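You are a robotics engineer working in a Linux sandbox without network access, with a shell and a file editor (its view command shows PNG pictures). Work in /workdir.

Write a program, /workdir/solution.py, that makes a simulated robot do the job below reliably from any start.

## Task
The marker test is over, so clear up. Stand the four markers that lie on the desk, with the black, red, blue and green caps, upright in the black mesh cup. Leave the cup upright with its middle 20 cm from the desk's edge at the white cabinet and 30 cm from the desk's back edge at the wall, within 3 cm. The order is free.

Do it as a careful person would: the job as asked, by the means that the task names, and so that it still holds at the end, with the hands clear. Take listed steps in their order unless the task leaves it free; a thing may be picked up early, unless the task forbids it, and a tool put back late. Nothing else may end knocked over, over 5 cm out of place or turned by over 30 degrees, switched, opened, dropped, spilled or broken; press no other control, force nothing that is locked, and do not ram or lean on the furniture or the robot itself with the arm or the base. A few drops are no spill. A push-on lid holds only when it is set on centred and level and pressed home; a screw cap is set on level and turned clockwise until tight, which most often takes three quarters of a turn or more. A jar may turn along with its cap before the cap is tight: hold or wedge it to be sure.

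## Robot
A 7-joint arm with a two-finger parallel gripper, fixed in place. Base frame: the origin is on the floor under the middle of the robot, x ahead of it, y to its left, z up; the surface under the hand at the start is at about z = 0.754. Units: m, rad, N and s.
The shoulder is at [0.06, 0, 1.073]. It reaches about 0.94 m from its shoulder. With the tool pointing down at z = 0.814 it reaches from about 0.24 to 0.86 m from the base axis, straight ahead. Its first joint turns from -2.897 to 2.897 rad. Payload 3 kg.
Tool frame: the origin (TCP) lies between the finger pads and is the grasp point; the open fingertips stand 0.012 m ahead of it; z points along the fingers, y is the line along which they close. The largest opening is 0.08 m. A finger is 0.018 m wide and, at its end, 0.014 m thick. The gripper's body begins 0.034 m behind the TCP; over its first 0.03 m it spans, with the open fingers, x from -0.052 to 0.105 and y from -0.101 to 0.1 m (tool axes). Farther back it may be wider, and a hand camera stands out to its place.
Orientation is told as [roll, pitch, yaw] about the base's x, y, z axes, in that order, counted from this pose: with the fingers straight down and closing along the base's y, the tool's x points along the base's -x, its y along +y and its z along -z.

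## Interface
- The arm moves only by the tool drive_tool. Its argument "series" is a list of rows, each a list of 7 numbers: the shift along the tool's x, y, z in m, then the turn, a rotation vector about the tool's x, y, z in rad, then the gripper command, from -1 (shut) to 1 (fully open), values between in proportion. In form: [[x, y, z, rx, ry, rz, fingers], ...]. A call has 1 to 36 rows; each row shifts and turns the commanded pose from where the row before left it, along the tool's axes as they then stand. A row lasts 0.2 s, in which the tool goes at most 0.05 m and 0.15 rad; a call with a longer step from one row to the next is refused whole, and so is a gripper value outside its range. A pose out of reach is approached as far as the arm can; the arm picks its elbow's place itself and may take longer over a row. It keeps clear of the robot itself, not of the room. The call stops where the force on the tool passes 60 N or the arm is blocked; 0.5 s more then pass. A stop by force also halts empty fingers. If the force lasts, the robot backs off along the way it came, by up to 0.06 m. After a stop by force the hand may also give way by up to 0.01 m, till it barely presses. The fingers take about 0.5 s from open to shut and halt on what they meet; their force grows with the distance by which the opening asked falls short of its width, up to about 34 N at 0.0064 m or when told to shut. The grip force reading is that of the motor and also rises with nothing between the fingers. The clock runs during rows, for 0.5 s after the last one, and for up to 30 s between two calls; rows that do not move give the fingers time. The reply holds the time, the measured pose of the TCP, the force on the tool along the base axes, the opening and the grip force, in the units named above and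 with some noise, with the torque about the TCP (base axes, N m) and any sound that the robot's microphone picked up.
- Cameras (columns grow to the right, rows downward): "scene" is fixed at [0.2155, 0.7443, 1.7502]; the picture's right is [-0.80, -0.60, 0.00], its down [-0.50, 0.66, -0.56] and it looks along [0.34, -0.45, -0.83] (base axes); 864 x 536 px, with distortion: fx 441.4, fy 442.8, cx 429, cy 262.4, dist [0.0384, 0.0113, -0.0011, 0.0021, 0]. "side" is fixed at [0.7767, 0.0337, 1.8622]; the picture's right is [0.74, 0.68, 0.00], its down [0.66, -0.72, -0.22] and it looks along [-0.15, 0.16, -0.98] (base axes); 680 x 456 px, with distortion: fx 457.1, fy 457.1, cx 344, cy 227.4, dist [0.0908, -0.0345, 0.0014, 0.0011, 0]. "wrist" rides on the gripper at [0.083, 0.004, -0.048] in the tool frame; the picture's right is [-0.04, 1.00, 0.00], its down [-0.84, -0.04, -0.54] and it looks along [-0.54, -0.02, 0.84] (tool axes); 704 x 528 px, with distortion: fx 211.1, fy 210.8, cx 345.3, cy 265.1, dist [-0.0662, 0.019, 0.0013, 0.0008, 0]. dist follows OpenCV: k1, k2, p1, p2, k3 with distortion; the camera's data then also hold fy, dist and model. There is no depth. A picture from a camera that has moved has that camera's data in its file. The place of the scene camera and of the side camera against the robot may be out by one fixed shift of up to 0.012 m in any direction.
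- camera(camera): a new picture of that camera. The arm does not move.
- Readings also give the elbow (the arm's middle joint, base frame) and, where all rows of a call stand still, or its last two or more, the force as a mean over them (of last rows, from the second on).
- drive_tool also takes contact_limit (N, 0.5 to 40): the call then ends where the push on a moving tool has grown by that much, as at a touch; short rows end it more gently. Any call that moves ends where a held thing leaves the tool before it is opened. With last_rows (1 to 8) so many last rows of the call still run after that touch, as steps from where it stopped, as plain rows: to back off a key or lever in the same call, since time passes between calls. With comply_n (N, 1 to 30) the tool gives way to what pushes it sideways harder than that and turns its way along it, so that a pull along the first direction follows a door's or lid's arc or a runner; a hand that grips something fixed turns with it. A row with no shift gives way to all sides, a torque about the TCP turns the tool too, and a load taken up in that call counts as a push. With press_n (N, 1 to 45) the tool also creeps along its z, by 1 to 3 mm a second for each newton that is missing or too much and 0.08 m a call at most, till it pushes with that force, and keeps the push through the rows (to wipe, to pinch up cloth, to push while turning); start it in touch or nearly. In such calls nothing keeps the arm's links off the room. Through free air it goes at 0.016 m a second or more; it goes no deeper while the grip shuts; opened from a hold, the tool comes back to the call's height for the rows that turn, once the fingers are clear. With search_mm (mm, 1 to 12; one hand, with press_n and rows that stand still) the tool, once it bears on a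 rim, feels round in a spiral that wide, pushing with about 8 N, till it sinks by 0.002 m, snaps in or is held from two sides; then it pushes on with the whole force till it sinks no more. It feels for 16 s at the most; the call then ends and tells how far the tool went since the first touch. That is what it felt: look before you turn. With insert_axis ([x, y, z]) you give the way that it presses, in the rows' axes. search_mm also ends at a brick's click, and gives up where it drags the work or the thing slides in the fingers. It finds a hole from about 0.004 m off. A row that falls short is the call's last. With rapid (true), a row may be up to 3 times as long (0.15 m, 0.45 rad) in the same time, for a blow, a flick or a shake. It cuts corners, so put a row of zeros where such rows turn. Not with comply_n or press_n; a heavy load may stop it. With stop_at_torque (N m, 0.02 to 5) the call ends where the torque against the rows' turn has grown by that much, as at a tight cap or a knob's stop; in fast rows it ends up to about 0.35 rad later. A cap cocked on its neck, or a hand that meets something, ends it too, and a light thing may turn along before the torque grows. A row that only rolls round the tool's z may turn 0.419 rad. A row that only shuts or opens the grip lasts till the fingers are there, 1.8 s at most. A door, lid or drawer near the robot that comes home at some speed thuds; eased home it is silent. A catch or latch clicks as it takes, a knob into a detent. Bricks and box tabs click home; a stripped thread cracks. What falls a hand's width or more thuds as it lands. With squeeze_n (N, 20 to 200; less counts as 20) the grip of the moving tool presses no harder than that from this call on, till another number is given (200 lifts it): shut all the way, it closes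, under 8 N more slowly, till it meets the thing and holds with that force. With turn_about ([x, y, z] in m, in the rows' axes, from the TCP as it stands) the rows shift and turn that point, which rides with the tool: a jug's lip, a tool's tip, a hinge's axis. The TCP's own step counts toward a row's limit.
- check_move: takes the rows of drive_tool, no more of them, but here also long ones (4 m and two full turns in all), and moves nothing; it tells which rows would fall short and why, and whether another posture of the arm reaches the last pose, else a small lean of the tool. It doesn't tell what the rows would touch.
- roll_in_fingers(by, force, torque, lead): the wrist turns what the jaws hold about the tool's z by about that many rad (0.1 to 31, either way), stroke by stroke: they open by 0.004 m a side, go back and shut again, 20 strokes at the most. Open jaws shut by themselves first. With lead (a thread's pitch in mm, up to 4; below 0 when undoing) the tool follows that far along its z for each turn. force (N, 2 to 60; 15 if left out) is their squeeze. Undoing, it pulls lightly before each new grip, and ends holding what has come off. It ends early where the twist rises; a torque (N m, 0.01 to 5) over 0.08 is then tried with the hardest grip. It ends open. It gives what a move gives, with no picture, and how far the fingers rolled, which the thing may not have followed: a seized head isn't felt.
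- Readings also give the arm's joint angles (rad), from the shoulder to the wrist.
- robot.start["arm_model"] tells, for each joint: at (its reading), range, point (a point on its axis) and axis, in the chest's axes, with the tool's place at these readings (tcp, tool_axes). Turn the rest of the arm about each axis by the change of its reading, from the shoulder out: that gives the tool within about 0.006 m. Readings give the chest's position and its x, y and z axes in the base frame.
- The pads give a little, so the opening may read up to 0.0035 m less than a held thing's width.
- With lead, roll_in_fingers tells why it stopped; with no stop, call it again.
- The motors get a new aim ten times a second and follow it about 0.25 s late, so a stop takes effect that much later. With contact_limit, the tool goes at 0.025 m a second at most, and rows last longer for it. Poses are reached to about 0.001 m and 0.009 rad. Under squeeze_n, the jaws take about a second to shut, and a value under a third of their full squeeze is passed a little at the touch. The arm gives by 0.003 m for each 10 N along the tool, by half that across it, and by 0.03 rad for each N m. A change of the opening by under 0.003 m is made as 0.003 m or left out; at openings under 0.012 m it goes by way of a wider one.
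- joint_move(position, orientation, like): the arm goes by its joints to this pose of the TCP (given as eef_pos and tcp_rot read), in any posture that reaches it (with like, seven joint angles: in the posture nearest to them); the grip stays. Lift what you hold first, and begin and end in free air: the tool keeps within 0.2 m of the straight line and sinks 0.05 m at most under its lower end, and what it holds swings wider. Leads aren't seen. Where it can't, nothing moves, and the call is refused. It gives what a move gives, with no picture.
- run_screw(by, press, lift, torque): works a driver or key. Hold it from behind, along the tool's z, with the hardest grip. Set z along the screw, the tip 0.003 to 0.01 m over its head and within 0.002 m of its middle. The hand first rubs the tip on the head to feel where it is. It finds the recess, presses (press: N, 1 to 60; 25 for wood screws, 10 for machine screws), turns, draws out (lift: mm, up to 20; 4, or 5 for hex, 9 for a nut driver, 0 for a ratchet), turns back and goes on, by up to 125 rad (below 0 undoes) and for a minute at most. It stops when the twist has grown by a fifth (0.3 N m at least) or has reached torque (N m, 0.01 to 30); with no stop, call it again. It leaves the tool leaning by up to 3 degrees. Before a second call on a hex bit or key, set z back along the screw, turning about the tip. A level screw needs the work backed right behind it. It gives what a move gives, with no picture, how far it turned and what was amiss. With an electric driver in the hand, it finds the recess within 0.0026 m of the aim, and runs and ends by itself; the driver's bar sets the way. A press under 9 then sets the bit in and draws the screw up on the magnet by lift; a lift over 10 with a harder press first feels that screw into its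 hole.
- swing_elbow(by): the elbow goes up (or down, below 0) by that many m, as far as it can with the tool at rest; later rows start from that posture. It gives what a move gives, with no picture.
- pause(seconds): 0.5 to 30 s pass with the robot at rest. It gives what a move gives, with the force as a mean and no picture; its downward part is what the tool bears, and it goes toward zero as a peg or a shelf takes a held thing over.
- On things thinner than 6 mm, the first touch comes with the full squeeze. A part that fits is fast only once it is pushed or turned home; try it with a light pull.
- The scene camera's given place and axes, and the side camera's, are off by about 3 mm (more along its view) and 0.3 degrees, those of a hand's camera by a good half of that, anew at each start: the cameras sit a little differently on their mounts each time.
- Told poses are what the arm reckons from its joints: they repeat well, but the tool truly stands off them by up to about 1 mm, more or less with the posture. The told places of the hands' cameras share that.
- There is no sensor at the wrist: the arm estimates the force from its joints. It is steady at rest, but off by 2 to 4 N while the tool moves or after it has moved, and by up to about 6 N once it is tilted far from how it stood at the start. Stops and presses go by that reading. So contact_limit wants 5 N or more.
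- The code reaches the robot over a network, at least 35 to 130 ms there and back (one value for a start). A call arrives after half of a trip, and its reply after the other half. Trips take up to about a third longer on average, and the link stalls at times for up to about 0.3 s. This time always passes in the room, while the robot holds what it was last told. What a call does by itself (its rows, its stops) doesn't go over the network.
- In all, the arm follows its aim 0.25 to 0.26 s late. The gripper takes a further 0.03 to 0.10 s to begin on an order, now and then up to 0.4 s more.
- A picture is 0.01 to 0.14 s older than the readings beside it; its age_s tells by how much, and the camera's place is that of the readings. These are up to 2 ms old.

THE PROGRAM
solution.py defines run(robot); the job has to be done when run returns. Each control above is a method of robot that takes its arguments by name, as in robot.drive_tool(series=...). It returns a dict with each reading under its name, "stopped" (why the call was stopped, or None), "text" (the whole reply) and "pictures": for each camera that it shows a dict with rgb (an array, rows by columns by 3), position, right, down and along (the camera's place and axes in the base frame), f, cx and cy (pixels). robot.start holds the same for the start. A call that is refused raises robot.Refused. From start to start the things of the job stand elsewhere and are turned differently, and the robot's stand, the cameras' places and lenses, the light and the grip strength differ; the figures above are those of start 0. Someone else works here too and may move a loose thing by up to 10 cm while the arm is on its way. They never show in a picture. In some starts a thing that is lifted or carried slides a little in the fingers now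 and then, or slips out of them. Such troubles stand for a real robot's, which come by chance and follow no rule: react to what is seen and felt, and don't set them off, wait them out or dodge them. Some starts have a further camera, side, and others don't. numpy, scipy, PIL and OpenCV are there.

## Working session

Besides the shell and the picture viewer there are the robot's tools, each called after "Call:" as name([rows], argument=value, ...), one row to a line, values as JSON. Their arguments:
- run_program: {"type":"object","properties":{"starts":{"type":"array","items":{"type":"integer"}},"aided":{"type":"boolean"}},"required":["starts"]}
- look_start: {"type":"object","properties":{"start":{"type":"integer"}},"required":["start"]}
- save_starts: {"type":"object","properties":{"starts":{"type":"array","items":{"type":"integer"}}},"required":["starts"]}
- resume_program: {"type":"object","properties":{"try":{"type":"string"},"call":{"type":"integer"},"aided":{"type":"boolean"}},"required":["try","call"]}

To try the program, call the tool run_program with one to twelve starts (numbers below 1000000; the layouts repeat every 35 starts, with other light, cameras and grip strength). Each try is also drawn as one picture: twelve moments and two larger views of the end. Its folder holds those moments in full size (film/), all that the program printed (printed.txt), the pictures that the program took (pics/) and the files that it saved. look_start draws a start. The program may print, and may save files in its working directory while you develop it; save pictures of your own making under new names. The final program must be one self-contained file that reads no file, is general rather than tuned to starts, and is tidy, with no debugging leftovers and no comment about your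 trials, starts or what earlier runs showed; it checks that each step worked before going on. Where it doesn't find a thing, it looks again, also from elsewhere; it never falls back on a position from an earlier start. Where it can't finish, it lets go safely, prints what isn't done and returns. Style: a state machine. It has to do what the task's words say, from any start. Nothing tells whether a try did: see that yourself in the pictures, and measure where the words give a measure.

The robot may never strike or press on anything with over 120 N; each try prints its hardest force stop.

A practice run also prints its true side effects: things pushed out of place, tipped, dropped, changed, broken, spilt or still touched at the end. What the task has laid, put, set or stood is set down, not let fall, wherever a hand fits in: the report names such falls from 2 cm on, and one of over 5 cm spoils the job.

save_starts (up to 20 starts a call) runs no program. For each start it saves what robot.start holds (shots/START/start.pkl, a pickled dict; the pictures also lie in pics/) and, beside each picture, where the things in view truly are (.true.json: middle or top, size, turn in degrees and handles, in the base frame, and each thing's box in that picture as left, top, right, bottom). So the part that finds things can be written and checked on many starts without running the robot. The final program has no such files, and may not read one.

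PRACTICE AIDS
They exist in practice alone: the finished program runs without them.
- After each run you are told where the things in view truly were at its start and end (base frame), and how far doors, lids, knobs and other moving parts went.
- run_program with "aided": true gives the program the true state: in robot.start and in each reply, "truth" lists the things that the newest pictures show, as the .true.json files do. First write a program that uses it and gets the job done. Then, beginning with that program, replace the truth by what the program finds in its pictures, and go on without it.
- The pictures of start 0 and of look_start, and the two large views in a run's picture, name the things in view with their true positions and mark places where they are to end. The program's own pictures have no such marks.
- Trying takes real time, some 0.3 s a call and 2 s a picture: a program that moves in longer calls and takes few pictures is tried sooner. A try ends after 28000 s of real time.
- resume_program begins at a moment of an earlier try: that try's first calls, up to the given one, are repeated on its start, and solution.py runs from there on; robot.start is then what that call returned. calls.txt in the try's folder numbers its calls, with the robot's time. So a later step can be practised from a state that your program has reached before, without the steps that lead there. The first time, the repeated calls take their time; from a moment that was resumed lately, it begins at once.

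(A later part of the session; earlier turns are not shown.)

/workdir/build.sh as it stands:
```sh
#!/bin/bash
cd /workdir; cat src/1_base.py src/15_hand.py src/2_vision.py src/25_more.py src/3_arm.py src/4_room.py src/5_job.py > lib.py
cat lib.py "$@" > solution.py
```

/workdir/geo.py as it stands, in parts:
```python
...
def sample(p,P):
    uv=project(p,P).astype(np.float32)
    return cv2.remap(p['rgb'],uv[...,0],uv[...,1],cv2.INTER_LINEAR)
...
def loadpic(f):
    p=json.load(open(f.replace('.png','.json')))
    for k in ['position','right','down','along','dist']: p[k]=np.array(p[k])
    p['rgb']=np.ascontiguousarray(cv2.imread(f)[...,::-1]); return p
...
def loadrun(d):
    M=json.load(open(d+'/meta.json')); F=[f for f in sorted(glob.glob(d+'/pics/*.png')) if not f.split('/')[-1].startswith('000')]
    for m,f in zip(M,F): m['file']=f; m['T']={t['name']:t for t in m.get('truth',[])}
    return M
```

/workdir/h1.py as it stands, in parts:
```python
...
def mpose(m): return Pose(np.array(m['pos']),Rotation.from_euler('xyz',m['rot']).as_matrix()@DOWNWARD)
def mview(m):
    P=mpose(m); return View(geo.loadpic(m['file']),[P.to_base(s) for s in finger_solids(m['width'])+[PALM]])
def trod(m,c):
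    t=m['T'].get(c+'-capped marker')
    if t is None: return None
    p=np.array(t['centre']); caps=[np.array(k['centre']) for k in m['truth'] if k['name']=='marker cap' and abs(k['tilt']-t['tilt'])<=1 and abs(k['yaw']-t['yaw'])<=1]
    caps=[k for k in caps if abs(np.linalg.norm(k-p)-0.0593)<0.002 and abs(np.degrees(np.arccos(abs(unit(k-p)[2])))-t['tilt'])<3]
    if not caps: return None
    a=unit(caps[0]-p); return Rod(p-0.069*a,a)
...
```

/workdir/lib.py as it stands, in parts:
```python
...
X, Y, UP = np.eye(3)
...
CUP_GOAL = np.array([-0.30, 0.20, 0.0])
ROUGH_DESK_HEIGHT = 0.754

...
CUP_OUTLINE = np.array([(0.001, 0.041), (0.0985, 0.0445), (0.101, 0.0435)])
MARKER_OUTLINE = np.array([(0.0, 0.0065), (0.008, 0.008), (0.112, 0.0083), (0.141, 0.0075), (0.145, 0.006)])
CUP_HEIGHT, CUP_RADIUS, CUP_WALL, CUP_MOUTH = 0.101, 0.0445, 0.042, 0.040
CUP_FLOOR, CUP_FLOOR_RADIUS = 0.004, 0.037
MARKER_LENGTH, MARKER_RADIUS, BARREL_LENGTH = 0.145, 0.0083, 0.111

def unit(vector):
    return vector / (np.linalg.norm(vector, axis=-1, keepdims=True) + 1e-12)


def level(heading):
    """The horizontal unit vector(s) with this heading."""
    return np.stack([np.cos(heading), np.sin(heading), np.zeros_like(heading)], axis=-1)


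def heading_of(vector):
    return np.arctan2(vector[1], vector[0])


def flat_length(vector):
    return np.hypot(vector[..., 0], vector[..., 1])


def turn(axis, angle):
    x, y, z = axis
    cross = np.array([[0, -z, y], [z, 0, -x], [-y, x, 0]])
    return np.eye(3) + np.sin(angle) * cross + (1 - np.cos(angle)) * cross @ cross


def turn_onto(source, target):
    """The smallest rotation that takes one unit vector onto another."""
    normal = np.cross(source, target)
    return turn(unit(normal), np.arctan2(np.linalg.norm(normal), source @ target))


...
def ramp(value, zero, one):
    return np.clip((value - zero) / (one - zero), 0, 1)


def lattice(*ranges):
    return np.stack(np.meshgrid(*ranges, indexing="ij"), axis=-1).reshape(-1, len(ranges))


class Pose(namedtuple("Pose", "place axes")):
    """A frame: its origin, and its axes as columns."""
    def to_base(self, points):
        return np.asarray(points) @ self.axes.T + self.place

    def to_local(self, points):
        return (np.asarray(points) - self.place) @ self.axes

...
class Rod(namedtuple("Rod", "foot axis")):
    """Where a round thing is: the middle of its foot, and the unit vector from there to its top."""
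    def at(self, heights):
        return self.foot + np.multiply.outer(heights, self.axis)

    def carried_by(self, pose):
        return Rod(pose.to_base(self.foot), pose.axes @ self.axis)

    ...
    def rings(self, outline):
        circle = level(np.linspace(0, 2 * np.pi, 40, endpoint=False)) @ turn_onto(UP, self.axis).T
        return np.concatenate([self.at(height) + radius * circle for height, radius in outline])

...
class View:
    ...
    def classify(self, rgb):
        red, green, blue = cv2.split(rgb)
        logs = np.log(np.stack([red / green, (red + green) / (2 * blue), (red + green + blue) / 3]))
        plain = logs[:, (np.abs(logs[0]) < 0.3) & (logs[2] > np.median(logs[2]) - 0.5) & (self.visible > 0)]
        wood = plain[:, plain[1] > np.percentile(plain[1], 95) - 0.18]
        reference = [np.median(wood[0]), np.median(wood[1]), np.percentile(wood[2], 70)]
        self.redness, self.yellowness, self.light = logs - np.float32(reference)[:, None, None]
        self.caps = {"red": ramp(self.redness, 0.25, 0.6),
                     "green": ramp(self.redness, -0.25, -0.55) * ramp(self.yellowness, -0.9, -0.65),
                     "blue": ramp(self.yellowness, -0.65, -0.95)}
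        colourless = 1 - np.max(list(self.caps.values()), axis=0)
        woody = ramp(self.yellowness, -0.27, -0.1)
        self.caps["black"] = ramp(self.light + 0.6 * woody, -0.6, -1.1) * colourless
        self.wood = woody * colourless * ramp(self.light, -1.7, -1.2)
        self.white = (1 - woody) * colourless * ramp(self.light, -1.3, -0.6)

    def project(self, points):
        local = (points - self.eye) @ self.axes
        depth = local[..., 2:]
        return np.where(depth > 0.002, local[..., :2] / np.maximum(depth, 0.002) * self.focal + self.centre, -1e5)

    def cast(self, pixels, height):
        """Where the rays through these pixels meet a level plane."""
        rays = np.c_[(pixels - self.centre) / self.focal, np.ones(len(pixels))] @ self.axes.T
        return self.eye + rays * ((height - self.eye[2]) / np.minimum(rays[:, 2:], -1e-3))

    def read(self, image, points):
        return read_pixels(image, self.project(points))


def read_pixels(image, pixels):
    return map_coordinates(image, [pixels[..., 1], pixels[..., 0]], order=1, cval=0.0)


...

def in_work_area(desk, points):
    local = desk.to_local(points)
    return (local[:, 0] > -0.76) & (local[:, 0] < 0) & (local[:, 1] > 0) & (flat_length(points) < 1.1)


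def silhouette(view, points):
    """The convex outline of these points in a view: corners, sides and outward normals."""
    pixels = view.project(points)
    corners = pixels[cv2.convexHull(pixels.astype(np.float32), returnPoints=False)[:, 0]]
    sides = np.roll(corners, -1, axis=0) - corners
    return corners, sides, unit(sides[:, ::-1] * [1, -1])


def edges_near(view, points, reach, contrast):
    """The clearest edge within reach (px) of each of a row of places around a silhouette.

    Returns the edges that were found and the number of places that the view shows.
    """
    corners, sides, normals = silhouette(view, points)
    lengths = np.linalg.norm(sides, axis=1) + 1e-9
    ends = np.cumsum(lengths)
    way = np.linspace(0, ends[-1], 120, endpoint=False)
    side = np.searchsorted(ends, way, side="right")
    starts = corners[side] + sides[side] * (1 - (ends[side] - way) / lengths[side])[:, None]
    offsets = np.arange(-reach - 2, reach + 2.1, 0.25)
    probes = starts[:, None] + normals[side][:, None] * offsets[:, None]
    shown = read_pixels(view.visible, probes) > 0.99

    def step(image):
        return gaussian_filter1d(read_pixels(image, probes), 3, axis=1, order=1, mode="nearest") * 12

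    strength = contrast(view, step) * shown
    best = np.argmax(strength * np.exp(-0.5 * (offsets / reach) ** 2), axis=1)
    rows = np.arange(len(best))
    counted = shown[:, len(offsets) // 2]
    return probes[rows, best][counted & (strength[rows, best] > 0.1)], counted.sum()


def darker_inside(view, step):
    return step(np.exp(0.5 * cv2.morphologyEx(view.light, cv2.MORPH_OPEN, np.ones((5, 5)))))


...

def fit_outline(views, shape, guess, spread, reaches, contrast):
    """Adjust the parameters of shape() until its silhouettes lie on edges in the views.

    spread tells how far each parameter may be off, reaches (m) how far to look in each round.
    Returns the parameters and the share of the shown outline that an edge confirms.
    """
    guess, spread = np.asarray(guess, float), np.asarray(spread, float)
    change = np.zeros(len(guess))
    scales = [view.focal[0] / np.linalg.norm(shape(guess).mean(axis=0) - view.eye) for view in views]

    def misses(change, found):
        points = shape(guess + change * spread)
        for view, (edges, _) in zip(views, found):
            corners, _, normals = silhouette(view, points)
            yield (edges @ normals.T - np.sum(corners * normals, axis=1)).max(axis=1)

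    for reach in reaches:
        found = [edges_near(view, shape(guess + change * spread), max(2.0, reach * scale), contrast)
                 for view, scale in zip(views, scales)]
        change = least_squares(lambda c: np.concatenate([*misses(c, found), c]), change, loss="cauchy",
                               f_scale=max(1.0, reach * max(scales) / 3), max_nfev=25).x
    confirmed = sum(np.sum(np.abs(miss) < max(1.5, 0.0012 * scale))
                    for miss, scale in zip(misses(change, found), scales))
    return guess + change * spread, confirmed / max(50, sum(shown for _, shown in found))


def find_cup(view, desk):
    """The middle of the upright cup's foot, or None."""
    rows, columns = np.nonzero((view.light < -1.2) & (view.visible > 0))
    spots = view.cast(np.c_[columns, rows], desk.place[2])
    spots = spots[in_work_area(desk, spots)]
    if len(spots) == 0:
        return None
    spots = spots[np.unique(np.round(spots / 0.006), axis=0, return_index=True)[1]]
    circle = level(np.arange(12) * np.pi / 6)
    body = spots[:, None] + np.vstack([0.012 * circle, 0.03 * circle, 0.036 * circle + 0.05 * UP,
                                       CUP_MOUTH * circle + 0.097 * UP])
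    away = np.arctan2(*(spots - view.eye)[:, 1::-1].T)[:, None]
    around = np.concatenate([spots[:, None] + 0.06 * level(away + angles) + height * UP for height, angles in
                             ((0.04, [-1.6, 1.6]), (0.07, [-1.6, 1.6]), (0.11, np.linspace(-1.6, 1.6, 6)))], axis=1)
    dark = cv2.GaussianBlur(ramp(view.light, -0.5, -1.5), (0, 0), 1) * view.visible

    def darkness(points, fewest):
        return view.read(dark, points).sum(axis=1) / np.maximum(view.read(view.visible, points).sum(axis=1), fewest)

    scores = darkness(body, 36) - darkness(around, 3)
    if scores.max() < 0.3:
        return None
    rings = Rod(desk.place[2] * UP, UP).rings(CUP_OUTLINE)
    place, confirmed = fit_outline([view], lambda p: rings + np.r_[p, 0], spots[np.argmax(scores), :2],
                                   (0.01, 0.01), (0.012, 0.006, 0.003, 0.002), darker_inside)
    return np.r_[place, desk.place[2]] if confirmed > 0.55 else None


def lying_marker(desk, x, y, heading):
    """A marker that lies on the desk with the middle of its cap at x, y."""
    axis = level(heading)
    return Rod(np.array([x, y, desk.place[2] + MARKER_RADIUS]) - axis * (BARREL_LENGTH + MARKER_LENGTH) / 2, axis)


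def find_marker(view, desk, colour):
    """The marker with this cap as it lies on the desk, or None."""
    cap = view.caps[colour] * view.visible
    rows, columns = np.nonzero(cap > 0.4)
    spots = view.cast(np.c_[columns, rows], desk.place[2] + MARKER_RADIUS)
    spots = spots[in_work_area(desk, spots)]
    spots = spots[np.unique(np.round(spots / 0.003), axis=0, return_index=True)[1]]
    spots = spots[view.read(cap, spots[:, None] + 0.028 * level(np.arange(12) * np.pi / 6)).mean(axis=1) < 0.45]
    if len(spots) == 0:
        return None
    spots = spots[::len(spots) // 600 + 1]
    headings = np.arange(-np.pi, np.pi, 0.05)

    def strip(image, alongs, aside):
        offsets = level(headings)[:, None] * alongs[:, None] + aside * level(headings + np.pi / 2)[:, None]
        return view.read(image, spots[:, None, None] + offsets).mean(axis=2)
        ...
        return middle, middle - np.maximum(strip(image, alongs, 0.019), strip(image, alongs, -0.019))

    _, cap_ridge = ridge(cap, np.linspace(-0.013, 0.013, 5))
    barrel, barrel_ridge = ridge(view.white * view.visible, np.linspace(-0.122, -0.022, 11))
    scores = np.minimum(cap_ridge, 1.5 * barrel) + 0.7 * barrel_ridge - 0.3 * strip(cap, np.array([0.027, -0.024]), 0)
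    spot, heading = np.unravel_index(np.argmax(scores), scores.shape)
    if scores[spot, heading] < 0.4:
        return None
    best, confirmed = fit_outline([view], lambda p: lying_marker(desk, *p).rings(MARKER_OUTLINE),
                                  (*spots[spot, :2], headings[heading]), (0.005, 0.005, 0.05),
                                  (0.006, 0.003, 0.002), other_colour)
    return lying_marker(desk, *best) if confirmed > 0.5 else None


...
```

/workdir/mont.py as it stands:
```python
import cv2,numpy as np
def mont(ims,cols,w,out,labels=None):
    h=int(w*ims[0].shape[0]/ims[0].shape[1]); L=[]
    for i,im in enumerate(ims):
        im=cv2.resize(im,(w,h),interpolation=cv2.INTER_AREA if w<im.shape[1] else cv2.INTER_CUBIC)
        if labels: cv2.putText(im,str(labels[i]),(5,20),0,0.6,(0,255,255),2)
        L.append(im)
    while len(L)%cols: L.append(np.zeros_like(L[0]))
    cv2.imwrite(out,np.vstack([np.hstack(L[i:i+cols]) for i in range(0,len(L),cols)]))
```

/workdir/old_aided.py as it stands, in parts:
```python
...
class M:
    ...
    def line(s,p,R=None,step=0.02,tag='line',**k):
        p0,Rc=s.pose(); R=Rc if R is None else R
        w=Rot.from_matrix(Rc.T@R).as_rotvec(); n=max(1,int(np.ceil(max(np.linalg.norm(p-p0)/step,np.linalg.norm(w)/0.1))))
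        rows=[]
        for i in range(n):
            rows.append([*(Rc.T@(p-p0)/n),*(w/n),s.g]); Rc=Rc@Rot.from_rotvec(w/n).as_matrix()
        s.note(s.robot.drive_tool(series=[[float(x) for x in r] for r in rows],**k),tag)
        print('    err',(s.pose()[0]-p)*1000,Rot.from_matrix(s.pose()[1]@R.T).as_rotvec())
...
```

```bash
cd /workdir; python3 h1.py 008; grep -h "squeeze_n': 22" runs/008_start13/log.txt | cut -c1-100; cat > h2.py <<'E'
from h1 import *
from mont import *
import lib
E=[];ims=[];lab=[]
for d in sorted(sum([glob.glob('runs/'+a+'*') for a in sys.argv[1:]],[])):
    for m in geo.loadrun(d):
        if m['held'] and m['tag'].endswith(('black','red')) and len(ims)<24:
            p=geo.loadpic(m['file']); u,v=geo.project(p,mpose(m).to_base([0,0,0.006])); r=int(p['f']*0.3)
            im=p['rgb'][int(v)-r:int(v)+r,int(u)-r:int(u)+r,::-1]
            ims.append(np.ascontiguousarray((255*(im/255)**0.65).astype(np.uint8))); lab.append(d[14:])
mont(ims,6,260,'v/a.png',lab)
E
python3 h2.py 008
```

```text
008_start10 | gre:-28,16 | blu:-28,16 | bla:-26,15 | red:-29,16
008_start11 | gre:-29,16 | blu:-29,17 | bla:-27,17 | red:-29,18
008_start13 | gre:-29,16 | blu:-29,1,16 > -29,0,17 > -29,1,18 | bla:-26,18 | red:-29,19
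008_start3 | gre:-32,16 | blu:-32,16 | bla:-30,16 | red:-31,18
008_start7 | gre:-34,17 | blu:-34,18 | bla:-31,17 | red:-34,-0,17 > -31,-0,19 > -32,0,19 > -32,-0,19 > -32,-0,19
008_start9 | gre:-33,17 | blu:-34,16 | bla:-31,17 | red:-34,17
  42 drive 60.9 [0.4108, 0.3189, 0.7722] F [0.3, 0.8, -0.1] w 0.0151 20.3 q [0.96, 0.46, -0.31, 2.48
  73 drive 108.4 [0.3521, 0.2117, 0.7722] F [-0.7, 1.5, 0.0] w 0.0151 19.5 q [-0.37, 0.44, 0.77, 2.6
  106 drive 159.2 [0.373, 0.4153, 0.7717] F [-0.2, 0.6, 1.3] w 0.0151 20.0 q [1.11, 0.5, -0.22, 2.35
  139 drive 206.1 [0.4607, 0.5048, 0.772] F [0.6, 1.7, 0.0] w 0.0151 20.2 q [1.02, 0.71, -0.12, 1.93
```

View /workdir/v/a.png

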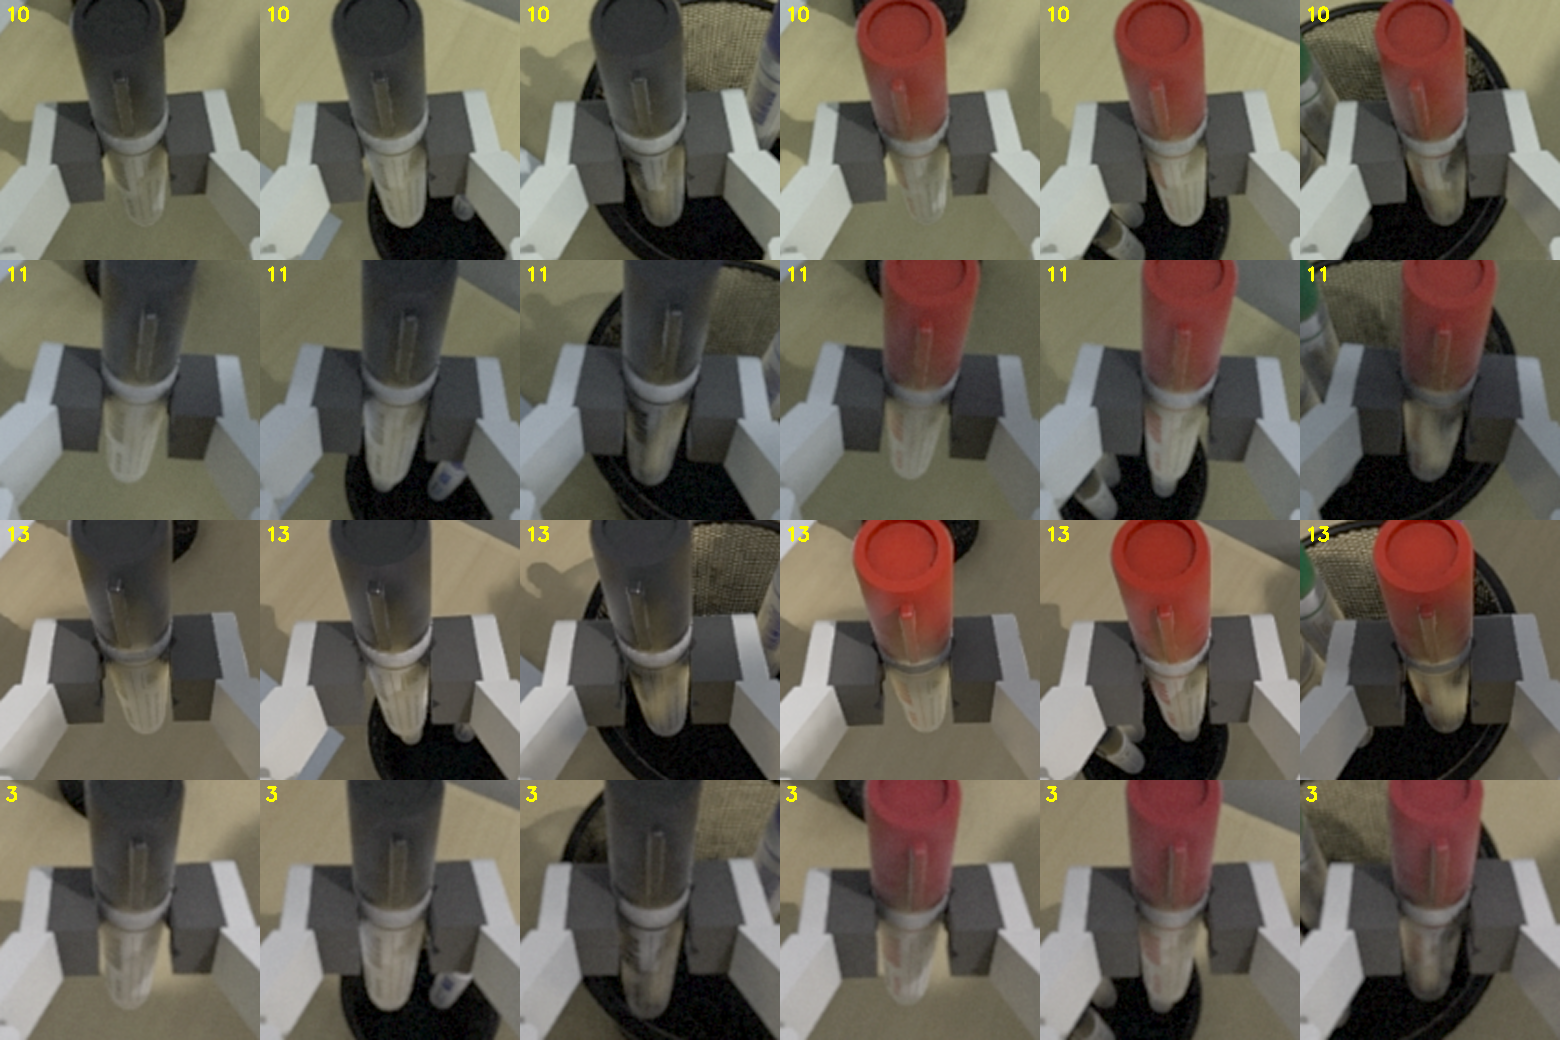

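```bash
cd /workdir && python3 - <<'E'
s=open('src/2_vision.py').read()
a=s.index("def fit_outline("); b=s.index("def find_cup(")
s=s[:a]+'''def fit_outline(view, shapes, guess, spread, reaches, contrast):
    """Adjust the parameters of shapes() until the silhouettes of its solids lie on edges in the view.

    spread tells how far each parameter may be off, reaches (m) how far to look in each round.
    Returns the parameters and the share of the shown outlines that an edge confirms.
    """
    guess, spread = np.asarray(guess, float), np.asarray(spread, float)
    change = np.zeros(len(guess))
    scale = view.focal[0] / np.linalg.norm(shapes(guess)[0].mean(axis=0) - view.eye)

    def misses(change, found):
        for points, (edges, _) in zip(shapes(guess + change * spread), found):
            corners, _, normals = silhouette(view, points)
            yield (edges @ normals.T - np.sum(corners * normals, axis=1)).max(axis=1)

    for reach in reaches:
        found = [edges_near(view, points, max(2.0, reach * scale), contrast)
                 for points in shapes(guess + change * spread)]
        change = least_squares(lambda c: np.concatenate([*misses(c, found), c]), change, loss="cauchy",
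                               f_scale=max(1.0, reach * scale / 3), max_nfev=25).x
    confirmed = np.sum(np.abs(np.concatenate([*misses(change, found)])) < max(1.5, 0.7 * reaches[-1] * scale))
    return guess + change * spread, confirmed / max(50, sum(shown for _, shown in found))


'''+s[b:]
s=s.replace("fit_outline([view], lambda p: rings + np.r_[p, 0],","fit_outline(view, lambda p: [rings + np.r_[p, 0]],")
s=s.replace("fit_outline([view], lambda p: lying_marker(desk, *p).rings(MARKER_OUTLINE),","fit_outline(view, lambda p: [lying_marker(desk, *p).rings(MARKER_OUTLINE)],")
a=s.index("def edges_near("); b=s.index("    shown = read_pixels(view.visible, probes)")
s=s[:a]+'''def across_outline(view, points, offsets, count):
    """Pixels at these offsets (px, outwards) from evenly spaced places around a silhouette."""
    corners, sides, normals = silhouette(view, points)
    lengths = np.linalg.norm(sides, axis=1) + 1e-9
    ends = np.cumsum(lengths)
    way = np.linspace(0, ends[-1], count, endpoint=False)
    side = np.searchsorted(ends, way, side="right")
    places = corners[side] + sides[side] * (1 - (ends[side] - way) / lengths[side])[:, None]
    return places[:, None] + normals[side][:, None] * offsets[:, None]


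def edges_near(view, points, reach, contrast):
    """The clearest edge within reach (px) of each of a row of places around a silhouette.

    Returns the edges that were found and the number of places that the view shows.
    """
    offsets = np.arange(-reach - 2, reach + 2.1, 0.25)
    probes = across_outline(view, points, offsets, 120)
'''+s[b:]
open('src/2_vision.py','w').write(s)
E
./build.sh src/dev.py
cat > h3.py <<'E'
from h1 import *
from mont import *
import lib
E={}
def col(view,step): return np.linalg.norm([step(view.redness), step(view.yellowness), 0.5*step(view.light)], axis=0)
ims=[]
for d in sorted(sum([glob.glob('runs/'+a+'*') for a in sys.argv[1:]],[])):
    for m in geo.loadrun(d):
        s,c=m['tag'].split(':')
        if m['cam']!='wrist': continue
        if s in('take_cup','carry_cup') and m['n']<36 or s=='inspect_cup' and m['n']<70:
            v=mview(m); t=m['T']['mesh pen cup']; tc=np.r_[t['centre'][:2],t['foot_top_z'][0]]
            r=fit_outline(v,lambda q:[Rod(q[:3],UP).rings(CUP_OUTLINE+[[0,q[3]],[0,q[4]],[0,q[4]]])],np.r_[tc,0,0],[.002,.002,.00001,.003,.003],(.004,.002,.002),darker_inside)
            E.setdefault('cup '+s,[]).append(np.r_[r[0][3:]*1000,r[1]*100])
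        if s=='take_marker' and m['pos'][2]>0.87 and c in('red','green','black'):
            R=trod(m,c)
            if R is None: continue
            v=mview(m)
            if len(ims)<9:
                u=lattice(np.arange(-.015,.015,.0002),np.arange(-.01,.155,.0002))
                im=geo.sample(geo.loadpic(m['file']),(R.at(u[:,1])+np.outer(u[:,0],np.cross(UP,R.axis))).reshape(150,-1,3))[...,::-1]
                im=np.ascontiguousarray((255*(im/255)**0.65).astype(np.uint8))
                for x in (0,.111,.145): cv2.line(im,(int((x+.01)/.0002),0),(int((x+.01)/.0002),20),(0,255,255))
                ims.append(im)
for k,v in E.items(): print(k,len(v),*np.percentile(v,[0,10,50,90,100],axis=0).T)
mont(ims[:8],2,800,'v/a.png')
E
python3 h3.py 007 008
```

```text
cup take_cup 45 [-1.1 -0.8  0.6  1.9  2.6] [-2.2 -0.8  0.2  1.6  2.3] [ 78.7  82.3  93.5 100.  100. ]
cup inspect_cup 40 [-1.  -0.6  0.   0.6  1.3] [-0.9 -0.6  0.2  0.9  1.4] [ 95.   95.   95.8 100.  100. ]
cup carry_cup 6 [-0.4 -0.   0.6  1.   1. ] [0.  0.1 0.4 0.6 0.8] [ 87.5  91.2  97.1  99.6 100. ]
```

View /workdir/v/a.png

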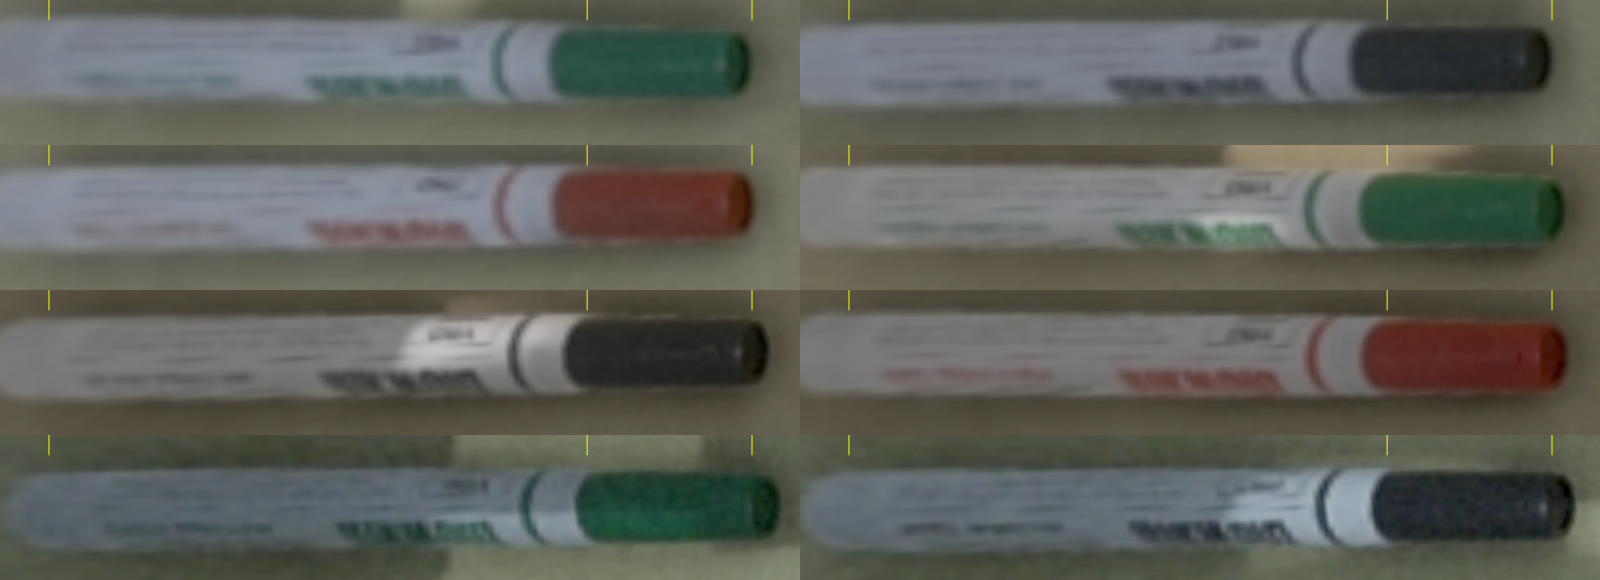

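```bash
cd /workdir && python3 - <<'E'
s=open('src/1_base.py').read()
s=s.replace("MARKER_OUTLINE = np.array([(0.0, 0.0065), (0.008, 0.008), (0.112, 0.0083), (0.141, 0.0075), (0.145, 0.006)])",
"MARKER_OUTLINE = np.array([(0.0, 0.007), (0.01, 0.008), (0.111, 0.008), (0.145, 0.0067)])\nCAP_OUTLINE = np.array([(0.111, 0.0073), (0.145, 0.0067)])")
s=s.replace("MARKER_LENGTH, MARKER_RADIUS, BARREL_LENGTH = 0.145, 0.0083, 0.111","MARKER_LENGTH, MARKER_RADIUS, CAP_MIDDLE = 0.145, 0.008, 0.128")
s=s.replace('''        circle = level(np.linspace(0, 2 * np.pi, 40, endpoint=False)) @ turn_onto(UP, self.axis).T
        return np.concatenate([self.at(height) + radius * circle for height, radius in outline])''','''        ring = circle(40) @ turn_onto(UP, self.axis).T
        return np.concatenate([self.at(height) + radius * ring for height, radius in outline])''')
s=s.replace('''def heading_of(''','''def circle(count):
    return level(np.linspace(0, 2 * np.pi, count, endpoint=False))


def heading_of(''')
open('src/1_base.py','w').write(s)
s=open('src/2_vision.py').read()
s=s.replace("axis * (BARREL_LENGTH + MARKER_LENGTH) / 2","CAP_MIDDLE * axis").replace("level(np.arange(12) * np.pi / 6)).mean","circle(12)).mean")
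a=s.index("def find_cup("); b=s.index("def lying_marker(")
s=s[:a]+'''def spots_under(view, mask, desk, height, spacing):
    """Evenly thinned places in the work area, at a height over the desk, that the mask covers."""
    rows, columns = np.nonzero(mask)
    spots = view.cast(np.c_[columns, rows], desk.place[2] + height)
    x, y, _ = desk.to_local(spots).T
    spots = spots[(x > -DESK_DEPTH) & (x < 0) & (y > 0) & (flat_length(spots) < 1.1)]
    return spots[np.unique(np.round(spots / spacing), axis=0, return_index=True)[1]]


def find_cup(view, desk, expected=None):
    """The middle of the upright cup's foot, or None."""
    spots = spots_under(view, view.light * view.visible < -1.2, desk, 0, 0.006)
    body = spots[:, None] + np.vstack([radius * circle(12) + height * UP for radius, height in
                                       ((0.012, 0), (0.03, 0), (0.036, 0.05), (0.04, 0.097))])
    away = np.arctan2(*(spots - view.eye)[:, 1::-1].T)[:, None]
    around = np.concatenate([spots[:, None] + 0.06 * level(away + angles) + height * UP for height, angles in
                             ((0.04, [-1.6, 1.6]), (0.07, [-1.6, 1.6]), (0.11, np.linspace(-1.6, 1.6, 6)))], axis=1)
    dark = cv2.GaussianBlur(ramp(view.closed_light, -0.5, -1.5), (0, 0), 1) * view.visible

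    def darkness(points, fewest):
        return view.read(dark, points).sum(axis=1) / np.maximum(view.read(view.visible, points).sum(axis=1), fewest)

    scores = darkness(body, 36) - darkness(around, 3)
    guesses = [] if expected is None else [expected]
    while len(guesses) < 3 and scores.max(initial=0) > 0.3:
        guesses.append(spots[np.argmax(scores)])
        scores[flat_length(spots - guesses[-1]) < 0.015] = 0
    rings = Rod(desk.place[2] * UP, UP).rings(CUP_OUTLINE)
    fits = [fit_outline(view, lambda p: [rings + np.r_[p, 0]], guess[:2], (0.01, 0.01),
                        (0.012, 0.006, 0.003, 0.003), darker_inside) for guess in guesses if view.faces(guess)]
    place, confirmed = max(fits, key=lambda fit: fit[1], default=(None, 0))
    return np.r_[place, desk.place[2]] if confirmed > 0.6 else None


'''+s[b:]
a=s.index("def in_work_area("); b=s.index("def silhouette(")
s=s[:a]+s[b:]
s=s.replace('''    rows, columns = np.nonzero(cap > 0.4)
    spots = view.cast(np.c_[columns, rows], desk.place[2] + MARKER_RADIUS)
    spots = spots[in_work_area(desk, spots)]
    spots = spots[np.unique(np.round(spots / 0.003), axis=0, return_index=True)[1]]
''','''    spots = spots_under(view, cap > 0.4, desk, MARKER_RADIUS, 0.003)
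''')
s=s.replace("step(np.exp(0.5 * cv2.morphologyEx(view.light, cv2.MORPH_OPEN, np.ones((5, 5)))))","step(np.exp(0.5 * view.closed_light))")
s=s.replace('''        self.caps = {"red"''','''        self.closed_light = cv2.morphologyEx(self.light, cv2.MORPH_OPEN, np.ones((5, 5)))  # fills the mesh's holes
        self.caps = {"red"''')
s=s.replace('''    def cast(self''','''    def faces(self, point):
        return unit(point - self.eye) @ self.axes[:, 2] > 0.6

    def cast(self''')
open('src/2_vision.py','w').write(s)
s=open('src/1_base.py').read().replace("ROUGH_DESK_HEIGHT = 0.754","ROUGH_DESK_HEIGHT, DESK_DEPTH = 0.754, 0.76")
open('src/1_base.py','w').write(s)
E
cat > src/25_more.py <<'E'


def any_change(view, step):
    return np.linalg.norm([step(view.redness), step(view.yellowness), 0.6 * step(view.light)], axis=0)


def find_held(view, tool, colour, expected):
    """How a marker sits in the fingers, in the tool's frame, or None."""
    grip = -expected.foot @ expected.axis

    def marker(slide, pivot, deeper=0.0, aside=0.0):
        axis = turn(Y, pivot) @ expected.axis
        return Rod(expected.at(grip) + [0, aside, deeper] - (grip + slide) * axis, axis)

    cap = cv2.GaussianBlur(view.caps[colour], (0, 0), view.focal[0] / 120)

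    def score(shift):
        outline = marker(*shift).carried_by(tool).rings(CAP_OUTLINE)
        probes = across_outline(view, outline, np.array([-0.05, -0.015, 0.015]) * view.focal[0], 40)
        return np.mean(read_pixels(cap, probes) @ [0.5, 1, -1] * read_pixels(view.visible, probes[:, 2]))

    guess = max(lattice(np.arange(-0.012, 0.04, 0.002), np.arange(-0.4, 0.5, 0.025)), key=score)
    best, confirmed = fit_outline(
        view, lambda p: [marker(*p).carried_by(tool).rings(outline) for outline in (CAP_OUTLINE, MARKER_OUTLINE)],
        (*guess, 0, 0), (0.004, 0.05, 0.001, 0.002), (0.003, 0.0015, 0.001), any_change)
    LAST[:] = score(guess), confirmed, *best
    return marker(*best[:2]) if confirmed > 0.4 else None
LAST = []


def find_inside(views, cup, colour, expected):
    return expected
E
./build.sh src/dev.py
cat > h4.py <<'E'
from h1 import *
import lib
_f=lib.fit_outline; L=[]
def ff(*a):
    r=_f(*a); L.append(r[1]); return r
lib.fit_outline=ff
E={}
for d in sorted(sum([glob.glob('runs/'+a+'*') for a in sys.argv[1:]],[])):
    k=0;last=None
    for m in geo.loadrun(d):
        s,c=m['tag'].split(':'); k=k+1 if m['tag']==last else 0; last=m['tag']
        if m['cam']!='wrist' or s in('survey','take_marker') or 'mesh pen cup' not in m['T'] or c in('green','blue'): continue
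        v=mview(m); L.clear(); p=find_cup(v,Pose(*map(np.array,m['desk'])),np.array(m['cup']) if m['cup'] else None)
        if p is None: print(d,m['n'],m['tag'],k,np.round(L,2).tolist())
        else: E.setdefault(f'{s}{k%3}',[]).append(np.r_[(p-m['T']['mesh pen cup']['centre'])[:2]*1000,max(L)*100,max(L[1:],default=0)*100])
for k,v in E.items(): print(k,len(v),*np.percentile(v,[0,10,50,90,100],axis=0).T)
E
time python3 h4.py 007 008 006_start29
```

```text
runs/007_start23 131 stand_marker:black 1 [0.59, 0.44, 0.12]
runs/007_start23 162 stand_marker:red 1 [0.51, 0.41, 0.49]
runs/007_start5 150 stand_marker:red 0 [0.58, 0.58, 0.12]
runs/008_start10 143 stand_marker:red 0 [0.54, 0.56, 0.0]
runs/008_start7 122 stand_marker:black 1 [0.55, 0.13, 0.04]
runs/008_start7 162 stand_marker:red 1 [0.56, 0.17, 0.16]
runs/008_start9 113 stand_marker:black 1 [0.55, 0.12, 0.07]
runs/008_start9 145 stand_marker:red 1 [0.43, 0.15, 0.17]
take_stock0 33 [-4.3 -3.5 -2.1  0.9  3.3] [-2.2 -2.1 -0.4  1.   2. ] [ 90.8  97.5 100.  100.  100. ] [ 90.8  97.5 100.  100.  100. ]
take_cup0 32 [-3.9 -2.4 -1.8  0.4  3.6] [-2.3 -2.1  0.1  1.1  1.5] [ 91.7  92.8 100.  100.  100. ] [ 91.7  92.8 100.  100.  100. ]
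take_cup1 31 [-3.6 -2.9 -2.1  0.6  3.5] [-1.9 -1.6  0.1  1.9  2.1] [ 67.9  86.2  97.2 100.  100. ] [ 67.9  86.2  97.2 100.  100. ]
carry_cup0 16 [-2.9 -2.7 -0.8  0.9  3.6] [-1.2 -0.8  0.6  1.2  2.4] [ 99.2 100.  100.  100.  100. ] [ 99.2 100.  100.  100.  100. ]
bring_marker0 33 [-2.  -1.1  0.9  3.3  3.5] [-5.  -4.6 -1.1  0.7  1.4] [70.  71.8 84.2 90.7 91.7] [70.  71.7 84.2 90.7 91.7]
stand_marker0 31 [-1.9 -1.2  0.4  1.4  2.2] [-2.  -1.8 -0.7  1.6  2.2] [68.  69.8 72.2 76.  83.9] [18.5 21.5 70.  75.4 80.4]
stand_marker1 26 [-2.8 -1.7 -0.4  1.   2.2] [-2.3 -1.6 -0.6  1.8  2.1] [62.7 65.1 72.8 81.6 88.9] [ 9.2 12.  21.9 77.3 82.3]
inspect_cup0 32 [-1.1 -1.1  0.7  2.1  2.5] [-2.6 -2.4 -1.3  0.8  1.1] [ 79.5  82.   99.4 100.  100. ] [ 79.5  82.   99.4 100.  100. ]
inspect_cup1 32 [-1.6 -1.3  0.8  3.2  3.3] [-2.7 -2.2 -0.7  1.1  1.6] [80.8 84.2 86.7 88.3 90.8] [80.8 84.2 86.7 88.3 90.8]
inspect_cup2 30 [-1.4 -1.1  0.5  1.2  1.5] [-3.3 -3.2 -0.4  1.8  2. ] [83.3 84.1 87.1 89.2 91.7] [83.3 84.1 86.7 89.2 91.7]
final_check0 16 [-3.5 -2.8 -0.4  1.5  3.4] [-1.3 -0.6  0.6  1.3  2.8] [ 92.2  93.2  98.6 100.  100. ] [ 92.2  93.2  98.6 100.  100. ]
take_cup2 2 [-4.2 -4.1 -3.5 -2.9 -2.8] [0.4 0.4 0.8 1.1 1.1] [100. 100. 100. 100. 100.] [100. 100. 100. 100. 100.]
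real	0m25.564s
user	0m25.687s
sys	0m0.430s
```

```bash
cd /workdir && cat > h5.py <<'E'
from h1 import *
import lib,time
E={}
for d in sorted(sum([glob.glob('runs/'+a+'*') for a in sys.argv[1:]],[])):
    o={}
    for m in geo.loadrun(d):
        s,c=m['tag'].split(':')
        if not m['held']: continue
        v=mview(m); H=Rod(*map(np.array,m['held'])); P=mpose(m); r=find_held(v,P,c,H); t=m['T'][c+'-capped marker']
        tl=P.to_local(t['centre']); sl=-(tl-H.at(.069))@H.axis
        l=lib.LAST
        o.setdefault(c,[]).append('t%d/%+.0f: %+.1f/%+.0f d%+.1f (%.2f %.2f)'%(t['tilt'],sl*1000,np.degrees(l[3]),l[2]*1000,l[4]*1000,l[0],l[1]))
    for c,x in o.items(): print(d[14:],c[:3],*x[-3:],sep=' | ')
E
time python3 h5.py 008
```

```text
10 | gre | t1/-2: -0.6/-2 d+0.8 (0.83 0.97) | t1/-1: -4.8/+0 d-1.5 (0.82 0.90) | t1/-2: -4.7/+0 d-1.8 (0.80 0.96)
10 | blu | t1/-2: -0.9/-2 d+0.7 (0.85 1.00) | t1/-1: -5.9/+0 d-2.0 (0.83 0.94) | t1/-1: -1.2/-0 d+1.5 (0.88 0.98)
10 | bla | t0/-4: -8.2/-8 d-4.2 (0.78 0.74) | t0/-4: -0.7/-2 d+0.4 (0.80 1.00) | t0/-3: -0.6/-3 d+0.3 (0.81 0.93)
10 | red | t0/-1: +0.1/-1 d+0.6 (0.80 0.94) | t0/-1: -0.6/+1 d+0.9 (0.87 1.00) | t0/-1: -0.5/+0 d+1.0 (0.85 0.96)
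11 | gre | t0/-0: +0.3/-2 d+1.4 (0.62 0.98) | t1/-0: +0.0/+1 d+2.0 (0.55 0.96) | t1/-0: -1.3/-0 d+2.5 (0.63 0.98)
11 | blu | t0/-0: +0.1/-3 d+0.6 (0.70 0.98) | t1/+0: -0.9/-0 d+2.1 (0.63 0.99) | t1/-0: -0.6/-1 d+2.1 (0.67 1.00)
11 | bla | t1/-2: +0.5/-4 d+2.4 (0.62 0.93) | t0/-2: -8.9/+0 d-3.9 (0.60 0.89) | t0/-2: +0.1/-3 d+2.2 (0.56 0.93)
11 | red | t2/-0: +1.5/-2 d+2.4 (0.59 0.98) | t1/-1: +0.3/+0 d+2.3 (0.65 0.99) | t1/-0: -6.0/+1 d-2.5 (0.62 0.92)
13 | gre | t1/-0: +0.2/-3 d-1.3 (0.69 0.97) | t0/-1: -0.2/-0 d-0.3 (0.76 1.00) | t0/-0: -0.1/+0 d-0.4 (0.79 0.96)
13 | blu | t0/-0: -0.2/-3 d-1.6 (0.71 0.98) | t1/-0: -2.1/-1 d+0.5 (0.79 0.95) | t1/+0: -1.1/-2 d+0.7 (0.81 0.95)
13 | bla | t1/-3: +0.9/-7 d+1.3 (0.70 0.87) | t1/-4: -4.5/-3 d-2.6 (0.72 0.95) | t1/-3: -8.1/-4 d-6.1 (0.74 0.90)
13 | red | t3/-1: +2.7/-4 d-0.3 (0.67 1.00) | t2/+0: +1.7/-0 d+0.5 (0.81 0.98) | t3/-0: +2.1/-1 d+0.6 (0.66 0.94)
3 | gre | t0/+2: -0.1/-1 d+1.4 (0.83 1.00) | t0/+2: -0.8/+1 d+2.5 (0.81 1.00) | t0/+2: -0.8/+1 d+1.9 (0.82 0.98)
3 | blu | t0/+2: -0.1/-2 d+1.9 (0.84 0.99) | t0/+2: -0.8/+1 d+2.6 (0.82 1.00) | t0/+3: -0.6/+1 d+2.4 (0.85 0.99)
3 | bla | t0/+0: -0.4/-8 d+0.2 (0.64 0.81) | t1/+0: -5.5/-1 d-1.2 (0.84 0.94) | t3/+0: -6.9/-4 d-3.2 (0.79 0.81)
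3 | red | t1/+3: +0.3/-1 d+2.5 (0.84 1.00) | t0/+2: -0.5/+1 d+3.0 (0.85 0.97) | t0/+2: -5.7/+1 d-0.8 (0.84 0.93)
7 | gre | t0/+4: -0.0/-2 d+0.6 (0.79 0.98) | t0/+5: -0.5/+2 d+0.4 (0.80 0.99) | t0/+4: -0.3/+1 d+0.7 (0.81 0.99)
7 | blu | t0/+4: +0.6/-2 d+0.4 (0.79 1.00) | t0/+5: -2.0/+1 d-0.3 (0.76 0.92) | t0/+5: +0.0/+0 d+0.7 (0.79 0.96)
7 | bla | t1/+0: -0.6/-8 d+0.8 (0.63 0.88) | t2/+2: -9.6/-1 d-3.5 (0.79 0.90) | t2/+2: -7.8/-3 d-2.8 (0.78 0.92)
7 | red | t2/+3: +2.4/-2 d+1.5 (0.68 0.99) | t0/+3: -2.9/-1 d+0.6 (0.82 0.96) | t0/+3: -1.5/-1 d+2.2 (0.80 0.99)
9 | gre | t1/+4: -0.9/-1 d-0.5 (0.74 0.95) | t0/+4: -5.1/+1 d-2.6 (0.70 0.93) | t0/+4: -0.3/+1 d+0.3 (0.87 0.91)
9 | blu | t1/+4: -0.0/-1 d-0.5 (0.72 0.99) | t0/+4: -0.5/+1 d-0.4 (0.74 0.95) | t0/+4: -0.2/+1 d-0.6 (0.80 0.99)
9 | bla | t1/+1: -6.8/-8 d-3.8 (0.73 0.64) | t1/+1: -2.7/-2 d-1.6 (0.77 0.93) | t0/+2: -4.4/-2 d-3.5 (0.69 0.91)
9 | red | t0/+4: +0.0/-1 d-0.2 (0.85 0.99) | t0/+4: -0.6/+1 d+0.2 (0.81 0.94) | t0/+4: -0.3/+1 d-0.1 (0.77 0.91)
real	0m17.211s
user	0m17.354s
sys	0m0.188s
```

```bash
cd /workdir && sed -i 's/LAST\[:\] = score(guess), confirmed, \*best/LAST[:] = score(guess), confirmed, *best, marker(*guess), marker(*best)/' src/25_more.py && ./build.sh src/dev.py && cat > h6.py <<'E'
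from h1 import *
import lib
from mont import *
ims=[]
for d,c,k in [(10,'green',1),(10,'green',2),(10,'black',0),(11,'black',1),(13,'black',2),(3,'red',2),(3,'red',1),(7,'black',0)]:
    m=[m for m in geo.loadrun(f'runs/008_start{d}') if m['held'] and m['tag'].endswith(c)][k]
    v=mview(m); H=Rod(*map(np.array,m['held'])); P=mpose(m); find_held(v,P,c,H)
    p=geo.loadpic(m['file']); u,w=map(int,geo.project(p,P.to_base([0,0,0.012]))); r=int(p['f']*0.35); z=390/2/r
    im=cv2.resize((255*(p['rgb'][w-r:w+r,u-r:u+r,::-1]/255)**0.65).astype(np.uint8),(390,390))
    for R,col in zip(lib.LAST[-2:],[(255,255,0),(0,255,255)]):
        for o in (CAP_OUTLINE,MARKER_OUTLINE):
            px=(geo.project(p,R.carried_by(P).rings(o))-[u-r-.5,w-r-.5])*z
            cv2.polylines(im,[cv2.convexHull(px.astype(np.int32))],1,col)
    ims.append(im)
mont(ims,4,390,'v/a.png')
E
python3 h6.py
```

```text
(no output)
```

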